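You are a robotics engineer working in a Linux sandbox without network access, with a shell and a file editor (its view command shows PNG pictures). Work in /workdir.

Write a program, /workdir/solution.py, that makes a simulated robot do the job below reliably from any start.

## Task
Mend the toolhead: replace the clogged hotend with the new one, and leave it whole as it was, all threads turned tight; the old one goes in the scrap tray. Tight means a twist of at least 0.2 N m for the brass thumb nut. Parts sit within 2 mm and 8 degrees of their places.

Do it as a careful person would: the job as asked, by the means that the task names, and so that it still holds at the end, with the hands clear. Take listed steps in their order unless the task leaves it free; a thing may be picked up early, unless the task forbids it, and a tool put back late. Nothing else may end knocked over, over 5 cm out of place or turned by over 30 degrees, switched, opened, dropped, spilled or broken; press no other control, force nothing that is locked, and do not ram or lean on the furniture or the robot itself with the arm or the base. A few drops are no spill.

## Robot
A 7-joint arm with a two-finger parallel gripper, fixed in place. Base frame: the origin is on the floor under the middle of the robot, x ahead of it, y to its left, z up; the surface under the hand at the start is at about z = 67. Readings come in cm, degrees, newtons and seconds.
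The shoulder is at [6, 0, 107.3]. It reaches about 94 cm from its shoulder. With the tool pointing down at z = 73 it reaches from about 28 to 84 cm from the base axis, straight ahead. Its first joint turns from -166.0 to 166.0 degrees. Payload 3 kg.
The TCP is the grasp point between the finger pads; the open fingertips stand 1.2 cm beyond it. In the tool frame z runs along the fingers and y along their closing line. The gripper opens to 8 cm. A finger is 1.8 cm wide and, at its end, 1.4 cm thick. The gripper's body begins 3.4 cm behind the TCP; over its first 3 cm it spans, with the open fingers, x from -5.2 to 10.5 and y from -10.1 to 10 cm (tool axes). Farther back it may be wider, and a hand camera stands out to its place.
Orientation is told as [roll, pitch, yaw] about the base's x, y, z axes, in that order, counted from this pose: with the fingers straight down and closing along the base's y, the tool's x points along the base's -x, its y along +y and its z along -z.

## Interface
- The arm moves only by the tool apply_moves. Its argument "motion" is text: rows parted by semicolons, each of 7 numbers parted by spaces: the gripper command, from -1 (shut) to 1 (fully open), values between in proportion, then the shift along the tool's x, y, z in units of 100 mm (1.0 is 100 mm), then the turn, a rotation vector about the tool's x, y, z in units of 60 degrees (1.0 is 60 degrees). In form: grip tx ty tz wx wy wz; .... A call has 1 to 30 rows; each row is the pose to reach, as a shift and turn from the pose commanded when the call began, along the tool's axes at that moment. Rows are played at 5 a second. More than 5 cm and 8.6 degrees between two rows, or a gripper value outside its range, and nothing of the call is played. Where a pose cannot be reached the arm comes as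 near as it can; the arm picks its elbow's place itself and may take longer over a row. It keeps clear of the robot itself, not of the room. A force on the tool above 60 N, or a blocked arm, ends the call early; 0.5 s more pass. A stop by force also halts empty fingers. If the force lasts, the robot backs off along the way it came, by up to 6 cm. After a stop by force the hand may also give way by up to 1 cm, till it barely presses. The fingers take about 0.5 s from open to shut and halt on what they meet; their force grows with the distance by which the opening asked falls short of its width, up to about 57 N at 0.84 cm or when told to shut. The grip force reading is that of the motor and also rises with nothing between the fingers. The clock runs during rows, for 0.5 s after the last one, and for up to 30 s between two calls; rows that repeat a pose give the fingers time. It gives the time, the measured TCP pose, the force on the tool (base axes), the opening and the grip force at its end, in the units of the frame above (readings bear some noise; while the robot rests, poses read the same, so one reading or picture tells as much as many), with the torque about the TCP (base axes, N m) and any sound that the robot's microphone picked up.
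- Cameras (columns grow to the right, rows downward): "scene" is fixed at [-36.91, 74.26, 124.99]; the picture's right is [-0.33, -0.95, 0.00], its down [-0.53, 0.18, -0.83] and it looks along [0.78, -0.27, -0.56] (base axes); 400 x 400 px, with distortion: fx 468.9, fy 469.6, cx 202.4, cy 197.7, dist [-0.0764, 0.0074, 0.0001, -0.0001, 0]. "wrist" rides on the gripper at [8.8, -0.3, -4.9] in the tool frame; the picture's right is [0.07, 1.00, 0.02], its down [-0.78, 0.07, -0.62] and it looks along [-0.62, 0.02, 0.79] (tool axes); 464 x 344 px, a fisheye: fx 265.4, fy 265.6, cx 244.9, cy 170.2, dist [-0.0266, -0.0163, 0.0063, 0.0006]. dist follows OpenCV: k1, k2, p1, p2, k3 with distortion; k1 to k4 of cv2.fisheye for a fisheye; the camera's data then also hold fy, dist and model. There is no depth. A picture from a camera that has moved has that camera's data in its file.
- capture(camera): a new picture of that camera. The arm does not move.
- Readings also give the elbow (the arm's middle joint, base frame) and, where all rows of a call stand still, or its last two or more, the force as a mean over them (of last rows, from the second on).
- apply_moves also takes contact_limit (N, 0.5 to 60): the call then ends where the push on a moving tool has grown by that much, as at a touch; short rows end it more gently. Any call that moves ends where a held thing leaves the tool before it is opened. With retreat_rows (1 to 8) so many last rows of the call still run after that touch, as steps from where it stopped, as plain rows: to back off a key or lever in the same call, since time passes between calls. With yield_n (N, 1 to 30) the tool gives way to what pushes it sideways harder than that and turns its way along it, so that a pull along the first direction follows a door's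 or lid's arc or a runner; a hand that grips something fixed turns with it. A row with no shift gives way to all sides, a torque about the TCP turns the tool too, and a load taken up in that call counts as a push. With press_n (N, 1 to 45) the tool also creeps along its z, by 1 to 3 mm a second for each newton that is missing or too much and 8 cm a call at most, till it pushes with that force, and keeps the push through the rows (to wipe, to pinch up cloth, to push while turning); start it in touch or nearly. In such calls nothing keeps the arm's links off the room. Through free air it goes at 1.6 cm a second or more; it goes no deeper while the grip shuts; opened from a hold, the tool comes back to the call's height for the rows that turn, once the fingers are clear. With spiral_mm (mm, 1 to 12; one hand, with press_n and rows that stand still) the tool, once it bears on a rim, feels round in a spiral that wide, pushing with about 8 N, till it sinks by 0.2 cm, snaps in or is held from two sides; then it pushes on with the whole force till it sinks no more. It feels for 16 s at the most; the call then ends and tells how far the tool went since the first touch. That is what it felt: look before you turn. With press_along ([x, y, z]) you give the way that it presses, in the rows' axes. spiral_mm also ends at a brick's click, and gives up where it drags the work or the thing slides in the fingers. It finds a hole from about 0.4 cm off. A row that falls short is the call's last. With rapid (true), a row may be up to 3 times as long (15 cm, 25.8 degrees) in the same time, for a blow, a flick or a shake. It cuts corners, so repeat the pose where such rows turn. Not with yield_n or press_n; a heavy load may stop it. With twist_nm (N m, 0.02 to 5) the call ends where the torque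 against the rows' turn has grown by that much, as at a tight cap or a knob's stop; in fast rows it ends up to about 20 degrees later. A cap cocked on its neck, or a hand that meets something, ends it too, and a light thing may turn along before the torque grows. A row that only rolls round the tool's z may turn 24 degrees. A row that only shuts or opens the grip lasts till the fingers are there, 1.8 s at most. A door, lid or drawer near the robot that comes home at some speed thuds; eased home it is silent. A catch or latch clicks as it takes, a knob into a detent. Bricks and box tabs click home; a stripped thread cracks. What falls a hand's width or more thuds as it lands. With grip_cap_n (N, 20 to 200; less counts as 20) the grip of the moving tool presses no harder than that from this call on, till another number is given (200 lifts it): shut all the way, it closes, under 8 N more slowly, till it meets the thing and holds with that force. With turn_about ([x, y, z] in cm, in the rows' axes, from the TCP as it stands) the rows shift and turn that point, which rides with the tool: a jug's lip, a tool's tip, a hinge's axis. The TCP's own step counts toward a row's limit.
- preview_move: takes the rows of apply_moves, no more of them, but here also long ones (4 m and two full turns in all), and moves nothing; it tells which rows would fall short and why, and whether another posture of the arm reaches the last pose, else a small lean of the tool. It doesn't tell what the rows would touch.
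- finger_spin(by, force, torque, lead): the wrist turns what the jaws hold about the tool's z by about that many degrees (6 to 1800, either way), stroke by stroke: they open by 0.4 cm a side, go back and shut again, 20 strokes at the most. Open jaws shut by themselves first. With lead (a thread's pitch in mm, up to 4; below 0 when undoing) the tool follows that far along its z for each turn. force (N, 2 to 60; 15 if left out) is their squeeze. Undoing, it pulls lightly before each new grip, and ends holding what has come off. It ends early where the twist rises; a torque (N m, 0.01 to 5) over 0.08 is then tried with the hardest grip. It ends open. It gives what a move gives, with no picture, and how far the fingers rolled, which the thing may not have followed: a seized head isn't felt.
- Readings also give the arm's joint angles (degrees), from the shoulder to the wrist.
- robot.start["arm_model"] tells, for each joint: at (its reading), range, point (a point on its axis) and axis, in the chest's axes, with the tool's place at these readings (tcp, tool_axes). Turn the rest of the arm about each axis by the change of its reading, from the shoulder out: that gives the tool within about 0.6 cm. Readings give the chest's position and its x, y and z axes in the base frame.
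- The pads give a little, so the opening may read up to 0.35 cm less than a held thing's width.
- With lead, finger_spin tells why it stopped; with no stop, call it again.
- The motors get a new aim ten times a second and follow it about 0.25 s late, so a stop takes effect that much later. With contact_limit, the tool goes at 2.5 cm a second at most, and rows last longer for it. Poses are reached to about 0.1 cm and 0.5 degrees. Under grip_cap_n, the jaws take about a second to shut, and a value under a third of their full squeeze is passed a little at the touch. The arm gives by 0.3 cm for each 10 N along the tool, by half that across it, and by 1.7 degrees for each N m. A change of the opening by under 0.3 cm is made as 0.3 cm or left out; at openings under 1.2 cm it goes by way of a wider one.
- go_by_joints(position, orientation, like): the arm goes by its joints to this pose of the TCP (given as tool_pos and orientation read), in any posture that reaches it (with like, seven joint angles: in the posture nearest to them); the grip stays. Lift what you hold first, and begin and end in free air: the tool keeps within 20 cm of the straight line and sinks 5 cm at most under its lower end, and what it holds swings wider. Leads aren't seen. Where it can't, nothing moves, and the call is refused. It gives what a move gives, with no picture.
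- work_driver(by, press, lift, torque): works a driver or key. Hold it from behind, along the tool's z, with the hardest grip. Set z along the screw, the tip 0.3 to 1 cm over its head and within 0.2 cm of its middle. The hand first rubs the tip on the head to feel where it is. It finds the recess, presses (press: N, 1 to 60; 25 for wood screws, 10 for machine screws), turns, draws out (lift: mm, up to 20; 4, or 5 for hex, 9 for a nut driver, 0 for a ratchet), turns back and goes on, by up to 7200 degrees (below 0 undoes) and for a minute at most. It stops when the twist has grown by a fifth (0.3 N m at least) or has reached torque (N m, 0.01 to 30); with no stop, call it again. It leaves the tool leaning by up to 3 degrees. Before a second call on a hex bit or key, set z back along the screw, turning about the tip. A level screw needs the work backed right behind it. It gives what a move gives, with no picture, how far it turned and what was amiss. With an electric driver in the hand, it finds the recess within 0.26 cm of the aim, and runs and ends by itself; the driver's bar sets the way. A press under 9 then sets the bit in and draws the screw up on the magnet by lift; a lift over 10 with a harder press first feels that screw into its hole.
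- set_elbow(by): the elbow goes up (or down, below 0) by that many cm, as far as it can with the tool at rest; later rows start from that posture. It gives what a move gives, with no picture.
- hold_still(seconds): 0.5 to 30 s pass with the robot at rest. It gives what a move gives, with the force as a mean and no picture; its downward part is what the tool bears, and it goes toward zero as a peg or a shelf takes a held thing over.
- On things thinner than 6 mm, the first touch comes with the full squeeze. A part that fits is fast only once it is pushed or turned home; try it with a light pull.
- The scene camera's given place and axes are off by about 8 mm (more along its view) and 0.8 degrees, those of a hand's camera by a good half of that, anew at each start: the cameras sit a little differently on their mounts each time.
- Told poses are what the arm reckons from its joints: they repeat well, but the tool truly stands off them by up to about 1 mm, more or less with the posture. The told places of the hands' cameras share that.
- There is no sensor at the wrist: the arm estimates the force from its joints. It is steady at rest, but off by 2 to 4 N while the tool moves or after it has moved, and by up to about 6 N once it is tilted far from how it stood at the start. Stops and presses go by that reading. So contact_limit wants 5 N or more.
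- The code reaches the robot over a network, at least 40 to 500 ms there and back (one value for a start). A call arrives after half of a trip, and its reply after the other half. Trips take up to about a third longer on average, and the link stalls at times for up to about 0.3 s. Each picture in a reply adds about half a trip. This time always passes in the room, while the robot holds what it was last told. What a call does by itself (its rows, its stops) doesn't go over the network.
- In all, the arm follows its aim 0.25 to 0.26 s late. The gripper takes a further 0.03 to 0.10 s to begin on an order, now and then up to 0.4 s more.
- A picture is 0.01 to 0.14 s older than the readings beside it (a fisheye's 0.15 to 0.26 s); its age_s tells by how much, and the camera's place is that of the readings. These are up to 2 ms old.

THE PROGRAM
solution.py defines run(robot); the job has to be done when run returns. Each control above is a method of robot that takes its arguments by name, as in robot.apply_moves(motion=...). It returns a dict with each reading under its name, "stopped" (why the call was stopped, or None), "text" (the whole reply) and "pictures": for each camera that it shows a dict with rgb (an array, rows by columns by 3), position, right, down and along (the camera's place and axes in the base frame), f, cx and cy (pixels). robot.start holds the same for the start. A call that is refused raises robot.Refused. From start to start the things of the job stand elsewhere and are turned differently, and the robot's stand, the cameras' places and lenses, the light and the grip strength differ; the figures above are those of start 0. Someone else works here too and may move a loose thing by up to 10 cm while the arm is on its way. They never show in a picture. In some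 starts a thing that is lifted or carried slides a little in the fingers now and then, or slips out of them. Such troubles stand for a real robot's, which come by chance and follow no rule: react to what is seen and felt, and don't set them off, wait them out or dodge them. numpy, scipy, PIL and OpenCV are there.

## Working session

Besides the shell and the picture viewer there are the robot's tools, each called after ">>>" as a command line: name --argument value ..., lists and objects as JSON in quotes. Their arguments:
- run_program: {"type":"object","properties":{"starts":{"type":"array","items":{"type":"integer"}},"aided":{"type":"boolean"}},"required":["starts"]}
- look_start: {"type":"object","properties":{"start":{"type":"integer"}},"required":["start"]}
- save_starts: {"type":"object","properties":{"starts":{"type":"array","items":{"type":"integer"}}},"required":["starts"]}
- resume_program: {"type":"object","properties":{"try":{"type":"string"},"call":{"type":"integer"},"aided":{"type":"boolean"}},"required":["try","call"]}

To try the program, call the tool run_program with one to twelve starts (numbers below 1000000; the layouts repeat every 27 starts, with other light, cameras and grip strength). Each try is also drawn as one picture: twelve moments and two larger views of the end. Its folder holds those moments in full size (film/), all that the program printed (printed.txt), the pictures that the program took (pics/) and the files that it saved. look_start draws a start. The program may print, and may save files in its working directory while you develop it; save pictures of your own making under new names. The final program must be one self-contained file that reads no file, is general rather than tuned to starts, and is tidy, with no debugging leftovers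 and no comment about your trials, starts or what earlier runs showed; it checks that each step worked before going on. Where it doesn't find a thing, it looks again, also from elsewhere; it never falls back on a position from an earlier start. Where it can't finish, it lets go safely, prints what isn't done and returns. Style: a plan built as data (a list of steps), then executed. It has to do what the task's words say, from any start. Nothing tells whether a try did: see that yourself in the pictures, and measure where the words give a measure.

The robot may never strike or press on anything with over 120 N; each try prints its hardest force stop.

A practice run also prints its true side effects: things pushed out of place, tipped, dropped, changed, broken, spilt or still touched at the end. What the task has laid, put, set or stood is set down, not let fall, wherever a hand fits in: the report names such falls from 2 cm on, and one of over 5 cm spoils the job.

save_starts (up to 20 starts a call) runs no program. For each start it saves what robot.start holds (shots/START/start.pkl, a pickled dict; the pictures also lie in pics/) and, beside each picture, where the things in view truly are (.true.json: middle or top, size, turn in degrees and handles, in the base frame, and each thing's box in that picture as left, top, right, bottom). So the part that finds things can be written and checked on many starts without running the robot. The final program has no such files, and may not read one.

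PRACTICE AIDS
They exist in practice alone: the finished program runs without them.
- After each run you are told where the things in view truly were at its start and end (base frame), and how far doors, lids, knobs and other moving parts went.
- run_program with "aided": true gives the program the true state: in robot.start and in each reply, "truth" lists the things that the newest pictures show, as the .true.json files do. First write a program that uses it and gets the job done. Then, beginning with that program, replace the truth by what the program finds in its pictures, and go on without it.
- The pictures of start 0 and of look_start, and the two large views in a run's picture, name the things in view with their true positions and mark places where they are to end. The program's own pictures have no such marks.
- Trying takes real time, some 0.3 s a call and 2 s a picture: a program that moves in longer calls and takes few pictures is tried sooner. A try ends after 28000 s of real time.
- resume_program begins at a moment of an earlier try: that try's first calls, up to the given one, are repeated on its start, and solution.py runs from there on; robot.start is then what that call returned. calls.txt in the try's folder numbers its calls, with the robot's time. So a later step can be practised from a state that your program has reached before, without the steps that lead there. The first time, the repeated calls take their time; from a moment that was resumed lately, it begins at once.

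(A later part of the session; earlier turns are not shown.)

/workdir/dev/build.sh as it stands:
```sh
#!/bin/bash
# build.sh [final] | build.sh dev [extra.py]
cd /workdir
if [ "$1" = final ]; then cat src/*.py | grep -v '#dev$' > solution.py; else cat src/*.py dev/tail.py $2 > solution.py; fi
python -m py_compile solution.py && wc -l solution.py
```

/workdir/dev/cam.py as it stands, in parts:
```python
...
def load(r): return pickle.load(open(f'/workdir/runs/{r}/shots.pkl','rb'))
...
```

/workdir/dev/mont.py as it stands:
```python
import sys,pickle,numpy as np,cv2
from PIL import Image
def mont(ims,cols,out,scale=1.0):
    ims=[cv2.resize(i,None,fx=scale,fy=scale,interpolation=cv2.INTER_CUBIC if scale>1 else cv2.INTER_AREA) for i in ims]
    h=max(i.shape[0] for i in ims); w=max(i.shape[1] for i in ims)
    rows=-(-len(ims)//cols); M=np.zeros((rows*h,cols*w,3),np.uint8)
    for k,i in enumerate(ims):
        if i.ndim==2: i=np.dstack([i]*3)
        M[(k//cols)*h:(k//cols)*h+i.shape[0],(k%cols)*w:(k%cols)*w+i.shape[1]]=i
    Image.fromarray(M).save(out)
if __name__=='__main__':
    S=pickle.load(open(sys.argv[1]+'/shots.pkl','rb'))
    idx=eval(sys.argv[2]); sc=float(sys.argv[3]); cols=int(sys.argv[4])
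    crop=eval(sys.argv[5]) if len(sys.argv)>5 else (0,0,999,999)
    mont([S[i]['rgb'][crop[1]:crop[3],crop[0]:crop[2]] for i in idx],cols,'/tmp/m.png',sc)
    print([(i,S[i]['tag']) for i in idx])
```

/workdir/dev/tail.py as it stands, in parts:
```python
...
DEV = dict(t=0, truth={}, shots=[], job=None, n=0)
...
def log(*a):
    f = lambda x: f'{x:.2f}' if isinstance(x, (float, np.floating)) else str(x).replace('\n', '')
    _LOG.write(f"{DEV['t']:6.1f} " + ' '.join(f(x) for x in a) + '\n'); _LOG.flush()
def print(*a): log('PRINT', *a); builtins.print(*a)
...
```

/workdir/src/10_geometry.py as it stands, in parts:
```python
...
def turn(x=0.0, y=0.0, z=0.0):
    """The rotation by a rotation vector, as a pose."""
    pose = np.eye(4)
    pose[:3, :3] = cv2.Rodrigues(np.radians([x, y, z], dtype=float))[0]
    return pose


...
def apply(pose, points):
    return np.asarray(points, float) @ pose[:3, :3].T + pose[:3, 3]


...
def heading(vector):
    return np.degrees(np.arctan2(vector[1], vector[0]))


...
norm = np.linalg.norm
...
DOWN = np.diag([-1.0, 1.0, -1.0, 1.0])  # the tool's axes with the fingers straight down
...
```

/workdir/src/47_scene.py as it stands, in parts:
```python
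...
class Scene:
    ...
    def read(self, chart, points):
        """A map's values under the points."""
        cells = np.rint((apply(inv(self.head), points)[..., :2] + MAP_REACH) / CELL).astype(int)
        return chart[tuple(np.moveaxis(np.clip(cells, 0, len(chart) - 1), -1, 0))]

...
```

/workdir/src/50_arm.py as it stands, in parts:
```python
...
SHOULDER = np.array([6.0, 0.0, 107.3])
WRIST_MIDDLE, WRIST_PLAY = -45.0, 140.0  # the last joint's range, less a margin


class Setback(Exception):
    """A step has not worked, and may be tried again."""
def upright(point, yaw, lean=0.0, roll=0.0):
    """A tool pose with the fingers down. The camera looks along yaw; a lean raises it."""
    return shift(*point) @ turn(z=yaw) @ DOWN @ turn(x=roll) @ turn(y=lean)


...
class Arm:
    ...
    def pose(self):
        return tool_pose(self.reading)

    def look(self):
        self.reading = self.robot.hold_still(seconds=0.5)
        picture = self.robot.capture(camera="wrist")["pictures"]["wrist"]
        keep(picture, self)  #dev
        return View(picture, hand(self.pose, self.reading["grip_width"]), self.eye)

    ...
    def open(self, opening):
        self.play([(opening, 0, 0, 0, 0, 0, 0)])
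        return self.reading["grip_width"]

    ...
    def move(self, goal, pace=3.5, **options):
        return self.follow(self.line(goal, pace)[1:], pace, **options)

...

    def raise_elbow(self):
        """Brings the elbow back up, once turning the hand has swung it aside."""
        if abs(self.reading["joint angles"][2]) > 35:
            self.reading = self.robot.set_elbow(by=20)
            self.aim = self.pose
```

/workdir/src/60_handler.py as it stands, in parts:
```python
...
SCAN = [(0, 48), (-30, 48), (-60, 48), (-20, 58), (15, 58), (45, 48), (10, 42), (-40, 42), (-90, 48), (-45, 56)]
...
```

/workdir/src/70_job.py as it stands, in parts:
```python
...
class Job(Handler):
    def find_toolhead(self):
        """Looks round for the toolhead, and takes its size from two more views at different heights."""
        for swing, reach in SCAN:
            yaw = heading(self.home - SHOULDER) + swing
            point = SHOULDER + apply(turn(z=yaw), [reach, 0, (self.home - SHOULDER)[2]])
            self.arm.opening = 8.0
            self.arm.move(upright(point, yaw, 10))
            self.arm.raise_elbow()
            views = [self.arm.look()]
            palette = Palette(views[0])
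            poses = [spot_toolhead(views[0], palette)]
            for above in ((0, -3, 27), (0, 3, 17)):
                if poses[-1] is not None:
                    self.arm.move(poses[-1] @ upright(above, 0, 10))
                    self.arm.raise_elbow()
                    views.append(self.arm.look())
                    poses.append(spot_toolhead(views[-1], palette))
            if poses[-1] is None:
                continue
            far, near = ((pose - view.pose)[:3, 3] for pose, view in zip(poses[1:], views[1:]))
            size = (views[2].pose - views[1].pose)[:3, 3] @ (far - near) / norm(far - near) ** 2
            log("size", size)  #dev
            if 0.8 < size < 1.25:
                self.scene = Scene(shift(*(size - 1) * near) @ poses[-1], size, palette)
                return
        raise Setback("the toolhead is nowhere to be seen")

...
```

View /tmp/m.png

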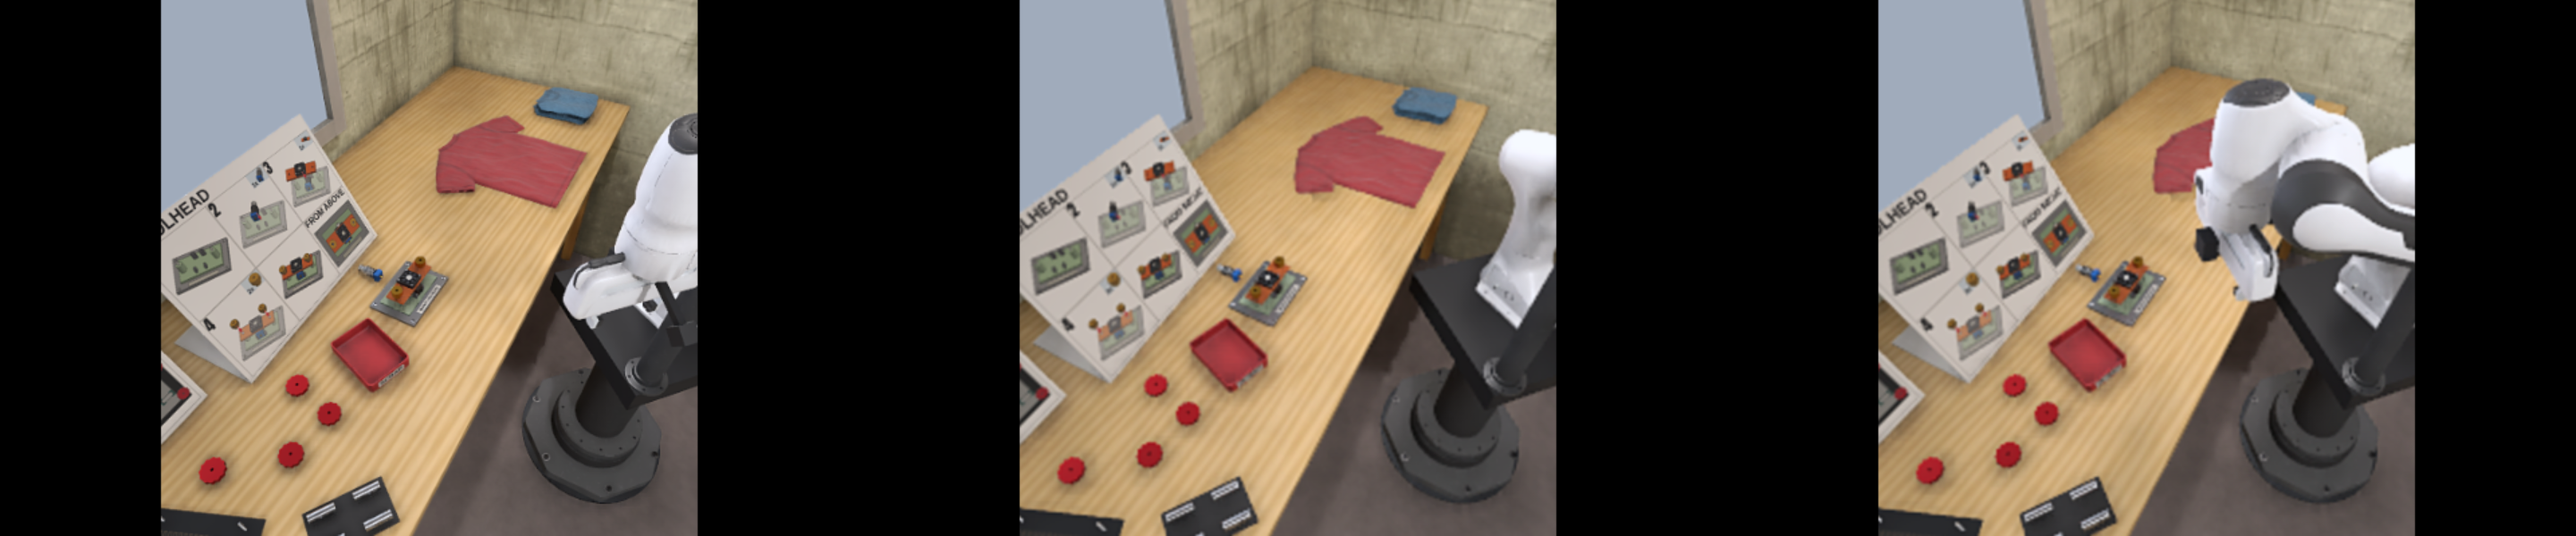

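```bash
cd /workdir; cat > /tmp/x.py <<'E'
def _run(robot):
    job = Job(robot); DEV['job'] = job; arm = job.arm
    home = arm.pose[:3, 3]; az = heading(home - SHOULDER); r0 = norm((home - SHOULDER)[:2])
    def J(tag): log('##', tag, np.round(arm.reading['joint angles']).astype(int), arm.reading['elbow'])
    J('start')
    U = lambda a, r, z, lean: upright(SHOULDER * [1, 1, 0] + apply(turn(z=a), [r, 0, z]), a, lean)
    def go(a, r, z, lean):
        T = U(a, r, z, lean)
        e = Rotation.from_matrix((T @ DOWN)[:3, :3]).as_euler('xyz', degrees=True)
        try:
            arm.reading = robot.go_by_joints(position=T[:3, 3].tolist(), orientation=e.tolist(), like=[a, 0, 0, 100, 0, 60, 0]); arm.aim = arm.pose
            J(f'go {a,r,z,lean}'); return True
        except robot.Refused as ex:
            log('## refused', a, r, z, lean); return False
    go(160, 48, float(home[2]), 0)
    go(160, 50, 145, -45)
    for z in (160, 170, 180):
        go(160, 35, z, -80)
        if go(130, 35, z, -80):
            arm.look()
            if go(90, 35, z, -80): break
    go(90, 48, float(home[2]), 10) or (go(90, 50, 145, -45) and go(90, 48, float(home[2]), 10))
    arm.move(U(70, 55, home[2], 10)); J('on')
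E
dev/build.sh dev /tmp/x.py
```

```text
1455 solution.py
```

>>> run_program --starts '[17,24]' --aided true

```text
start 17: the program ran to its end; ended at 24 s after 13 calls; force stops 0; side effects: none; picture: runs/024_start17/film.png
truly, at the start (base frame, cm): new hotend middle [25.4, 66.1, 79.4], turned -47.0 degrees; fan shroud middle [17.2, 58.8, 82.8], turned -46.0 degrees; brass thumb nut middle [13.7, 62.4, 83.5], turned -46.0 degrees; brass thumb nut middle [20.8, 55.2, 83.6], turned 59.0 degrees; clogged hotend middle [17.2, 58.7, 80.8], turned -46.0 degrees; scrap tray top [2.8, 71.0, 78.6], turned -64.0 degrees
truly, at the end (base frame, cm): new hotend middle [25.4, 66.1, 79.4], turned -47.0 degrees; fan shroud middle [17.2, 58.8, 82.8], turned -46.0 degrees; brass thumb nut middle [13.7, 62.4, 83.5], turned -46.0 degrees; brass thumb nut middle [20.8, 55.2, 83.6], turned 59.0 degrees; clogged hotend middle [17.2, 58.7, 80.8], turned -46.0 degrees; scrap tray top [2.8, 71.0, 78.6], turned -64.0 degrees; toolhead leaflet middle [28.3, 86.0, 93.5], turned -43.0 degrees; scrap tray middle [2.8, 71.0, 79.7], turned -64.0 degrees

start 24: the program ran to its end; ended at 22 s after 13 calls; force stops 0; side effects: none; picture: runs/024_start24/film.png
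truly, at the start (base frame, cm): new hotend middle [39.8, 60.0, 76.5], turned 114.0 degrees; fan shroud middle [23.1, 66.3, 80.0], turned -47.0 degrees; brass thumb nut middle [19.6, 70.0, 80.7], turned -47.0 degrees; brass thumb nut middle [26.6, 62.6, 80.7], turned -47.0 degrees; clogged hotend middle [23.0, 66.3, 78.0], turned -47.0 degrees; scrap tray top [16.1, 81.1, 75.8], turned 139.0 degrees
truly, at the end (base frame, cm): new hotend middle [39.8, 60.0, 76.5], turned 114.0 degrees; fan shroud middle [23.1, 66.3, 80.0], turned -47.0 degrees; brass thumb nut middle [19.6, 70.0, 80.7], turned -47.0 degrees; brass thumb nut middle [26.6, 62.6, 80.7], turned -47.0 degrees; clogged hotend middle [23.0, 66.3, 78.0], turned -47.0 degrees; scrap tray top [16.1, 81.1, 75.8], turned 139.0 degrees
```

```bash
cd /workdir; cut -c1-200 runs/024_start17/log.txt; grep '##' runs/024_start24/log.txt; python dev/mont.py runs/024_start17 "[0]" 1.5 1
```

```text
   0.0 ## start [ 55 -42  61 135  38  73  95] [-10.4, -10.71, 133.4]
   3.3     . 1 go_by [-39.11  16.43 107.51] 160.0 [-0.3  0. ] F [-0.4, -0.1, 0.7] T 0.14 w 8.00 0.00 [132 -13  27 131   6  61  -5]  
   3.3 ## go (160, 48, 107.5, 0) [132 -13  27 131   6  61  -5] [3.2, -2.51, 139.7]
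   5.9     . 2 go_by [-41.06  17.13 144.91] 160.1 [ -0.1 -44.9] F [-0.1, -0.9, -0.1] T 0.07 w 8.00 0.10 [142 -29  13 108  11  55  -8]  
   5.9 ## go (160, 50, 145, -45) [142 -29  13 108  11  55  -8] [11.21, -6.38, 138.89]
   5.9 REFUSED go_by_joints it found no way there; nothing moved {'position': [-26.889241727506793, 11.97070501639841, 160.0], 'orientation': [0.0, -79.99999999999999, 160.0], 'like': [160, 0, 0, 100,
   5.9 ## refused 160 35 160 -80
   5.9 REFUSED go_by_joints it found no way there; nothing moved {'position': [-16.49756633902888, 26.811555509164226, 159.99999999999991], 'orientation': [-2.5444437451708134e-14, -79.99999999999999,
   5.9 ## refused 130 35 160 -80
   8.1     . 3 go_by [-41.04  16.94 145.54] 160.4 [  0.  -46.2] F [0.0, -1.8, 1.4] T -0.08 w 8.00 0.10 [141 -29  13 108  13  54  -8] the arm was blocked (arm near the robot's body); the commanded pose
   8.1 ## go (160, 35, 170, -80) [141 -29  13 108  13  54  -8] [11.2, -6.72, 138.79]
   8.1 REFUSED go_by_joints it found no way there; nothing moved {'position': [-16.49756633902888, 26.811555509164226, 169.99999999999991], 'orientation': [-2.5444437451708134e-14, -79.99999999999999,
   8.1 ## refused 130 35 170 -80
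  11.7     . 4 go_by [-26.89  12.02 179.99] 160.0 [ -0.1 -80.1] F [-1.5, -1.3, 3.6] T -0.24 w 8.00 0.10 [134 -23  11  60  19  63  -8]  stops so far: 1
  11.7 ## go (160, 35, 180, -80) [134 -23  11  60  19  63  -8] [8.31, -4.59, 139.6]
  13.9     . 5 go_by [-16.5   26.75 180.  ] 130.2 [ -0. -80.] F [-0.1, -2.1, 1.9] T -0.20 w 8.00 0.10 [127 -22   1  60   2  62  -1]  stops so far: 1
  13.9 ## go (130, 35, 180, -80) [127 -22   1  60   2  62  -1] [8.4, -3.51, 139.7]
  15.3     . 6 hold_ [-16.51  26.76 179.99] 130.2 [  0.  -79.9] F [0.0, -2.2, 1.8] T -0.22 w 8.00 0.10 [127 -22   1  60   2  62  -1]  stops so far: 1
  15.3 shot 0
  18.2     . 8 go_by [  6.04  34.92 180.04] 89.8 [  0.3 -79.9] F [0.0, -1.2, 0.0] T -0.22 w 8.00 0.00 [ 88 -22   1  60   1  62   0]  stops so far: 1
  18.2 ## go (90, 35, 180, -80) [ 88 -22   1  60   1  62   0] [5.8, -4.19, 139.72]
  22.0     . 9 go_by [  6.02  48.   107.52] 89.9 [0.1 9.9] F [0.1, 0.1, -0.1] T 0.08 w 8.00 0.00 [ 82  -6   7 123   1  73  -1]  stops so far: 1
  22.0 ## go (90, 48, 107.5, 10) [ 82  -6   7 123   1  73  -1] [5.61, 4.9, 139.6]
  24.2     . 10 apply [ 24.81  51.7  107.53] 70.0 [ 0.1 10.2] F [0.8, -0.2, 2.0] T -0.03 w 8.00 0.20 [ 70   6  -1 108   0  76   0]  stops so far: 1
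  24.2 ## on [ 70   6  -1 108   0  76   0] [9.99, 10.91, 137.8]
  24.2 cpu 0.03
   0.0 ## start [ 54 -43  52 134  33  78  90] [-9.6, -10.69, 133.9]
   4.1 ## go (160, 48, 111.95, 0) [155 -14   5 126   1  67  -1] [5.09, -0.41, 139.9]
   5.6 ## go (160, 50, 145, -45) [142 -28  12 108  12  55  -8] [11.2, -6.41, 138.9]
   7.7 ## go (160, 35, 160, -80) [143 -52   8 120  23  34 -16] [21.5, -12.89, 133.0]
   7.7 ## refused 130 35 160 -80
   9.7 ## go (160, 35, 170, -80) [140 -41   8  96  21  46 -12] [16.41, -10.29, 136.5]
   9.7 ## refused 130 35 170 -80
  12.0 ## go (160, 35, 180, -80) [133 -23  11  60  19  63  -8] [8.1, -4.61, 139.6]
  13.5 ## go (130, 35, 180, -80) [127 -22   1  60   2  62  -1] [8.4, -3.6, 139.68]
  17.4 ## go (90, 35, 180, -80) [ 88 -22   1  60   2  62  -1] [5.71, -4.21, 139.69]
  20.0 ## go (90, 48, 111.95, 10) [ 84  -8   6 118   1  79  -1] [5.59, 3.99, 139.69]
  22.0 ## on [ 72   5  -2 103   0  82   0] [9.71, 10.28, 138.11]
[(0, '15.3')]
```

>>> save_starts --starts '[200,201,202,203,204,205,206,207,208,209,210,211,212,213,214,215,216,217,218,219]'

```text
shots/200: start.pkl, pics/000_scene.true.json, pics/000_wrist.true.json
shots/201: start.pkl, pics/000_scene.true.json, pics/000_wrist.true.json
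shots/202: start.pkl, pics/000_scene.true.json, pics/000_wrist.true.json
shots/203: start.pkl, pics/000_scene.true.json, pics/000_wrist.true.json
shots/204: start.pkl, pics/000_scene.true.json, pics/000_wrist.true.json
shots/205: start.pkl, pics/000_scene.true.json, pics/000_wrist.true.json
shots/206: start.pkl, pics/000_scene.true.json, pics/000_wrist.true.json
shots/207: start.pkl, pics/000_scene.true.json, pics/000_wrist.true.json
shots/208: start.pkl, pics/000_scene.true.json, pics/000_wrist.true.json
shots/209: start.pkl, pics/000_scene.true.json, pics/000_wrist.true.json
shots/210: start.pkl, pics/000_scene.true.json, pics/000_wrist.true.json
shots/211: start.pkl, pics/000_scene.true.json, pics/000_wrist.true.json
shots/212: start.pkl, pics/000_scene.true.json, pics/000_wrist.true.json
shots/213: start.pkl, pics/000_scene.true.json, pics/000_wrist.true.json
shots/214: start.pkl, pics/000_scene.true.json, pics/000_wrist.true.json
shots/215: start.pkl, pics/000_scene.true.json, pics/000_wrist.true.json
shots/216: start.pkl, pics/000_scene.true.json, pics/000_wrist.true.json
shots/217: start.pkl, pics/000_scene.true.json, pics/000_wrist.true.json
shots/218: start.pkl, pics/000_scene.true.json, pics/000_wrist.true.json
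shots/219: start.pkl, pics/000_scene.true.json, pics/000_wrist.true.json
```

>>> save_starts --starts '[220,221,222,223,224,225,226,227,228,229,230,231,232,233,234,235,236,237,238,239]'

```text
shots/220: start.pkl, pics/000_scene.true.json, pics/000_wrist.true.json
shots/221: start.pkl, pics/000_scene.true.json, pics/000_wrist.true.json
shots/222: start.pkl, pics/000_scene.true.json, pics/000_wrist.true.json
shots/223: start.pkl, pics/000_scene.true.json, pics/000_wrist.true.json
shots/224: start.pkl, pics/000_scene.true.json, pics/000_wrist.true.json
shots/225: start.pkl, pics/000_scene.true.json, pics/000_wrist.true.json
shots/226: start.pkl, pics/000_scene.true.json, pics/000_wrist.true.json
shots/227: start.pkl, pics/000_scene.true.json, pics/000_wrist.true.json
shots/228: start.pkl, pics/000_scene.true.json, pics/000_wrist.true.json
shots/229: start.pkl, pics/000_scene.true.json, pics/000_wrist.true.json
shots/230: start.pkl, pics/000_scene.true.json, pics/000_wrist.true.json
shots/231: start.pkl, pics/000_scene.true.json, pics/000_wrist.true.json
shots/232: start.pkl, pics/000_scene.true.json, pics/000_wrist.true.json
shots/233: start.pkl, pics/000_scene.true.json, pics/000_wrist.true.json
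shots/234: start.pkl, pics/000_scene.true.json, pics/000_wrist.true.json
shots/235: start.pkl, pics/000_scene.true.json, pics/000_wrist.true.json
shots/236: start.pkl, pics/000_scene.true.json, pics/000_wrist.true.json
shots/237: start.pkl, pics/000_scene.true.json, pics/000_wrist.true.json
shots/238: start.pkl, pics/000_scene.true.json, pics/000_wrist.true.json
shots/239: start.pkl, pics/000_scene.true.json, pics/000_wrist.true.json
```

```bash
cd /workdir; cat > /tmp/st.py <<'E'
import pickle,glob,json,numpy as np
for s in sorted(int(x.split('/')[1]) for x in glob.glob('shots/*/start.pkl')):
    d=pickle.load(open(f'shots/{s}/start.pkl','rb'))
    T=[]
    for f in glob.glob(f'shots/{s}/pics/*.true.json'):
        j=json.load(open(f)); T+= j if isinstance(j,list) else j.get('things',[])
    sh=[t for t in T if t['name']=='fan shroud' and 'centre' in t]
    az=lambda p:round(float(np.degrees(np.arctan2(p[1],p[0]-6)))); r=lambda p:round(float(np.hypot(p[1],p[0]-6)))
    p=d['tool_pos']; c=sh[0]['centre'] if sh else None
    print(f"{s}({s%27}) home {az(p)},{r(p)} j3 {d['joint angles'][2]:.0f}", f"head {az(c)},{r(c)} d{az(c)-az(p)} dz{p[2]-c[2]:.0f} j7 {(az(c)-sh[0]['yaw']-90+180)%360-180:.0f}" if c else '', end=' | ')
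E
python /tmp/st.py
```

```text
0(0) home 64,40 j3 1 head 68,60 d4 dz27 j7 29 | 1(1) home 37,49 j3 1 head 72,63 d35 dz25 j7 29 | 2(2) home 114,45 j3 34 head 80,74 d-34 dz23 j7 33 | 3(3) home 40,44 j3 1 head 80,68 d40 dz23 j7 32 | 4(4) home 111,54 j3 -1 head 78,72 d-33 dz27 j7 29 | 5(5) home 59,44 j3 1 head 83,62 d24 dz31 j7 37 | 6(6) home 72,45 j3 1 head 76,58 d4 dz27 j7 36 | 7(7) home 101,43 j3 47 head 80,55 d-21 dz31 j7 32 | 8(8) home 106,43 j3 48 head 71,67 d-35 dz27 j7 -18 | 9(9) home 102,42 j3 38 head 86,62 d-16 dz23 j7 37 | 10(10) home -58,41 j3 -2 head -20,51 d38 dz25 j7 28 | 11(11) home 91,42 j3 25 head 68,56 d-23 dz22 j7 28 | 12(12) home 19,40 j3 0 head 38,67 d19 dz22 j7 37 | 13(13) home 74,52 j3 0 head 73,59 d-1 dz22 j7 31 | 14(14) home 43,51 j3 1 head 49,63 d6 dz24 j7 43 | 15(15) home 42,51 j3 0 head 71,71 d29 dz22 j7 24 | 16(16) home 103,43 j3 44 head 74,70 d-29 dz23 j7 34 | 17(17) home 125,44 j3 61 head 79,60 d-46 dz25 j7 35 | 18(18) home 72,52 j3 0 head 73,69 d1 dz29 j7 28 | 19(19) home 72,45 j3 0 head 75,67 d3 dz25 j7 25 | 20(20) home 57,52 j3 0 head 68,64 d11 dz27 j7 25 | 21(21) home 47,52 j3 0 head 78,71 d31 dz30 j7 34 | 22(22) home 71,41 j3 1 head 79,72 d8 dz29 j7 35 | 23(23) home 73,43 j3 0 head 71,58 d-2 dz25 j7 29 | 24(24) home 118,42 j3 52 head 76,68 d-42 dz32 j7 33 | 25(25) home 49,52 j3 1 head 81,65 d32 dz31 j7 30 | 26(26) home 106,50 j3 51 head 67,70 d-39 dz32 j7 27 | 27(0) home 103,42 j3 42 head 68,60 d-35 dz29 j7 29 | 28(1) home 115,53 j3 1 head 72,63 d-43 dz28 j7 29 | 54(0) home 54,40 j3 1 head 68,60 d14 dz27 j7 29 | 55(1) home 35,43 j3 0 head 72,63 d37 dz28 j7 29 | 200(11) home 89,46 j3 20 head 68,56 d-21 dz27 j7 28 | 201(12) home 93,39 j3 29 head 38,67 d-55 dz24 j7 37 | 202(13) home 92,50 j3 32 head 73,59 d-19 dz29 j7 31 | 203(14) home 73,41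 j3 0 head 49,63 d-24 dz25 j7 43 | 204(15) home 107,42 j3 32 head 71,71 d-36 dz31 j7 24 | 205(16) home 67,46 j3 0 head 74,70 d7 dz26 j7 34 | 206(17) home 59,52 j3 1 head 79,60 d20 dz30 j7 35 | 207(18) home 100,48 j3 55 head 73,69 d-27 dz32 j7 28 | 208(19) home 77,53 j3 0 head 75,67 d-2 dz32 j7 25 | 209(20) home 46,44 j3 2 head 68,64 d22 dz28 j7 25 | 210(21) home 95,39 j3 30 head 78,71 d-17 dz25 j7 34 | 211(22) home 121,44 j3 54 head 79,72 d-42 dz31 j7 35 | 212(23) home 104,42 j3 59 head 71,58 d-33 dz25 j7 29 | 213(24) home 120,44 j3 54 head 76,68 d-44 dz32 j7 33 | 214(25) home 76,47 j3 0 head 81,65 d5 dz24 j7 30 | 215(26) home 59,53 j3 0 head 67,70 d8 dz29 j7 27 | 216(0) home 40,44 j3 0 head 68,60 d28 dz32 j7 29 | 217(1) home 112,43 j3 31 head 72,63 d-40 dz23 j7 29 | 218(2) home 56,47 j3 0 head 80,74 d24 dz27 j7 33 | 219(3) home 100,38 j3 40 head 80,68 d-20 dz23 j7 32 | 220(4) home 94,47 j3 33 head 78,72 d-16 dz24 j7 29 | 221(5) home 113,54 j3 -4 head 83,62 d-30 dz30 j7 37 | 222(6) home 112,50 j3 42 head 76,58 d-36 dz32 j7 36 | 223(7) home 82,52 j3 0 head 80,55 d-2 dz23 j7 32 | 224(8) home 107,50 j3 88 head 71,67 d-36 dz24 j7 -18 | 225(9) home 77,37 j3 1 head 86,62 d9 dz22 j7 37 | 226(10) home -32,39 j3 -25 head -20,51 d12 dz26 j7 28 | 227(11) home 52,43 j3 0 head 68,56 d16 dz22 j7 28 | 228(12) home 67,41 j3 1 head 38,67 d-29 dz31 j7 36 | 229(13) home 101,42 j3 38 head 73,59 d-28 dz25 j7 31 | 230(14) home 63,45 j3 0 head 49,63 d-14 dz22 j7 43 | 231(15) home 39,44 j3 1 head 71,71 d32 dz28 j7 24 | 232(16) home 81,48 j3 1 head 74,70 d-7 dz29 j7 34 | 233(17) home 79,42 j3 1 head 79,60 d0 dz24 j7 35 | 234(18) home 60,39 j3 1 head 73,69 d13 dz23 j7 28 | 235(19) home 77,50 j3 0 head 75,67 d-2 dz31 j7 25 | 236(20) home 34,43 j3 1 head 68,64 d34 dz22 j7 25 | 237(21) home 110,50 j3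 70 head 78,71 d-32 dz29 j7 34 | 238(22) home 116,40 j3 55 head 79,72 d-37 dz27 j7 35 | 239(23) home 94,45 j3 38 head 71,58 d-23 dz30 j7 29 | 1000(1) home 101,40 j3 39 head 72,63 d-29 dz28 j7 29 | 123456(12) home 12,37 j3 0 head 38,67 d26 dz21 j7 37 | 
```

```bash
cd /workdir; python - <<'E'
import re
p='src/50_arm.py'; s=open(p).read()
i=s.index('    def raise_elbow')
s=s[:i]+'''    def swing(self, bearing, reach, height, lean):
        """Goes by the joints, elbow up, to a place that is counted from the shoulder."""
        tool = upright(SHOULDER + apply(turn(z=bearing), [reach, 0, height]), bearing, lean)
        angles = Rotation.from_matrix((tool @ DOWN)[:3, :3]).as_euler("xyz", degrees=True)
        self.reading = self.robot.go_by_joints(position=tool[:3, 3].tolist(), orientation=angles.tolist(),
                                               like=[float(bearing), 0, 0, 110, 0, 60, 0])
        self.aim = self.pose

    def swing_round(self, *place):
        """Likewise, but over the stand's mast if the arm is behind it."""
        try:
            self.swing(*place)
        except self.robot.Refused:
            if heading(self.aim[:3, 3] - SHOULDER) < MAST_FREE:
                raise
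            for stop in [*OVER_THE_MAST, place]:
                self.swing(*stop)
'''
s=s.replace('''less a margin
''','''less a margin
MAST_FREE = 98.0                         # up to this bearing the forearm is clear of the stand's mast
OVER_THE_MAST = [(170, 48, 4, 0), (170, 48, 40, -45), (170, 31, 79, -95), (90, 31, 79, -95), (90, 48, 40, -45)]
''')
open(p,'w').write(s)
p='src/60_handler.py'; s=open(p).read()
s=s.replace("            self.arm.raise_elbow()\n","")
s=re.sub(r"SCAN = .*\n","SCAN = [(swing, 50) for swing in (0, -28, 28, -56, 56)] + [(swing, 44) for swing in range(70, -99, -28)]\n",s)
open(p,'w').write(s)
p='src/70_job.py'; s=open(p).read()
s=s.replace('''            yaw = heading(self.home - SHOULDER) + swing
            point = SHOULDER + apply(turn(z=yaw), [reach, 0, (self.home - SHOULDER)[2]])
            self.arm.opening = 8.0
            self.arm.move(upright(point, yaw, 10))
            self.arm.raise_elbow()
''','''            self.arm.swing_round(min(bearing + swing, MAST_FREE), reach, (self.home - SHOULDER)[2], 10)
''').replace('''        for swing, reach in SCAN:
''','''        bearing = min(heading(self.home - SHOULDER), MAST_FREE)
        self.arm.open(8.0)
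        for swing, reach in SCAN:
''').replace("                    self.arm.raise_elbow()\n","")
open(p,'w').write(s)
E
dev/build.sh dev
```

```text
1442 solution.py
```

>>> run_program --starts '[17,0,4]' --aided true

```text
start 17: the program ran to its end; ended at 1161 s after 623 calls; force stops 0; side effects: none; picture: runs/027_start17/film.png
truly, at the start (base frame, cm): new hotend middle [25.4, 66.1, 79.4], turned -47.0 degrees; fan shroud middle [17.2, 58.8, 82.8], turned -46.0 degrees; brass thumb nut middle [13.7, 62.4, 83.5], turned -46.0 degrees; brass thumb nut middle [20.8, 55.2, 83.6], turned 59.0 degrees; clogged hotend middle [17.2, 58.7, 80.8], turned -46.0 degrees; scrap tray top [2.8, 71.0, 78.6], turned -64.0 degrees
truly, at the end (base frame, cm): new hotend middle [17.2, 58.7, 80.8], turned -46.0 degrees; fan shroud middle [17.2, 58.8, 82.8], turned -46.0 degrees; brass thumb nut middle [13.7, 62.4, 83.5], turned 13.0 degrees; brass thumb nut middle [20.8, 55.2, 83.5], turned 25.0 degrees; clogged hotend middle [2.8, 70.8, 79.8], turned -50.0 degrees; scrap tray top [2.8, 71.0, 78.7], turned -64.0 degrees; scrap tray middle [2.8, 71.0, 79.7], turned -64.0 degrees; toolhead leaflet middle [28.3, 86.0, 93.5], turned -43.0 degrees; levelling wheel middle [0.1, 85.8, 79.1], turned 7.0 degrees; levelling wheel middle [-7.6, 80.8, 79.1], turned -92.0 degrees; levelling wheel middle [-13.2, 88.3, 79.1], turned -20.0 degrees; linear bearing middle [-22.9, 77.0, 79.4], turned -81.0 degrees
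find the toolhead: it found no way there; nothing moved
tighten the right nut: the right nut is not tight yet
tighten the right nut: the right nut is not tight yet
right nut tightened to about 0.35 N m
tighten the left nut: the left nut is not tight yet
tighten the left nut: the left nut is not tight yet
left nut tightened to about 0.38 N m
The toolhead is mended.

start 0: the program ran to its end; ended at 702 s after 411 calls; force stops 0; side effects: none; picture: runs/027_start0/film.png
truly, at the start (base frame, cm): new hotend middle [43.4, 47.6, 68.0], turned 121.0 degrees; fan shroud middle [28.4, 55.4, 71.0], turned -51.0 degrees; brass thumb nut middle [25.7, 58.7, 71.6], turned -51.0 degrees; brass thumb nut middle [31.2, 52.0, 71.6], turned -38.0 degrees; clogged hotend middle [28.4, 55.3, 69.2], turned -51.0 degrees; scrap tray top [18.1, 67.2, 67.4], turned -33.0 degrees; scrap tray middle [18.1, 67.2, 68.4], turned -33.0 degrees
truly, at the end (base frame, cm): new hotend middle [28.4, 55.3, 69.2], turned -51.0 degrees; fan shroud middle [28.5, 55.5, 71.0], turned -51.0 degrees; brass thumb nut middle [25.7, 58.7, 71.6], turned -161.0 degrees; brass thumb nut middle [31.2, 52.0, 71.6], turned -14.0 degrees; clogged hotend middle [18.2, 67.3, 68.4], turned -50.0 degrees; scrap tray top [18.1, 67.2, 67.4], turned -33.0 degrees; scrap tray middle [18.1, 67.2, 68.4], turned -33.0 degrees; levelling wheel middle [11.5, 76.5, 67.9], turned -19.0 degrees; toolhead leaflet middle [50.5, 68.0, 80.1], turned -54.0 degrees; linear bearing middle [0.9, 70.8, 68.1], turned -6.0 degrees; linear bearing middle [1.4, 75.0, 68.1], turned -6.0 degrees; levelling wheel middle [15.5, 85.7, 67.9], turned -97.0 degrees; levelling wheel middle [3.4, 80.8, 67.9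], turned -27.0 degrees; bearing rest middle [-2.5, 73.3, 67.4], turned -6.0 degrees; linear bearing middle [-6.4, 71.6, 68.1], turned -6.0 degrees; linear bearing middle [-5.9, 75.8, 68.1], turned -6.0 degrees
right nut tightened to about 0.40 N m
left nut tightened to about 0.33 N m
The toolhead is mended.

start 4: the program ran to its end; ended at 313 s after 189 calls; force stops 0; side effects: none; picture: runs/027_start4/film.png
truly, at the start (base frame, cm): new hotend middle [26.3, 76.5, 71.1], turned 75.0 degrees; fan shroud middle [21.6, 70.5, 74.3], turned -41.0 degrees; brass thumb nut middle [18.0, 73.7, 75.0], turned 125.0 degrees; brass thumb nut middle [25.2, 67.4, 75.1], turned 125.0 degrees; clogged hotend middle [21.6, 70.5, 72.4], turned -41.0 degrees; scrap tray top [11.3, 79.5, 70.4], turned -42.0 degrees; linear bearing middle [-11.3, 83.2, 71.1], turned -60.0 degrees
truly, at the end (base frame, cm): new hotend middle [26.3, 76.5, 71.1], turned 75.0 degrees; fan shroud middle [11.8, 59.2, 70.8], turned -42.0 degrees; brass thumb nut middle [8.3, 69.0, 70.9], turned 96.0 degrees; brass thumb nut middle [22.5, 57.9, 70.9], turned 1.0 degrees; clogged hotend middle [18.7, 51.8, 71.1], turned -41.0 degrees; scrap tray top [11.3, 79.5, 70.4], turned -42.0 degrees; scrap tray middle [11.3, 79.5, 71.3], turned -42.0 degrees; toolhead leaflet middle [41.6, 88.7, 83.0], turned -59.0 degrees
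put the clogged hotend in the scrap tray: the arm has not got where it was sent
put the clogged hotend in the scrap tray: the arm has not got where it was sent
put the clogged hotend in the scrap tray: the arm has not got where it was sent
put the clogged hotend in the scrap tray: the arm has not got where it was sent
put the clogged hotend in the scrap tray: the arm has not got where it was sent
put the clogged hotend in the scrap tray: the arm has not got where it was sent
Not done: put the clogged hotend in the scrap tray; fit the new hotend; put the shroud back; start the right nut; tighten the right nut; start the left nut; tighten the left nut; check the finished toolhead
```

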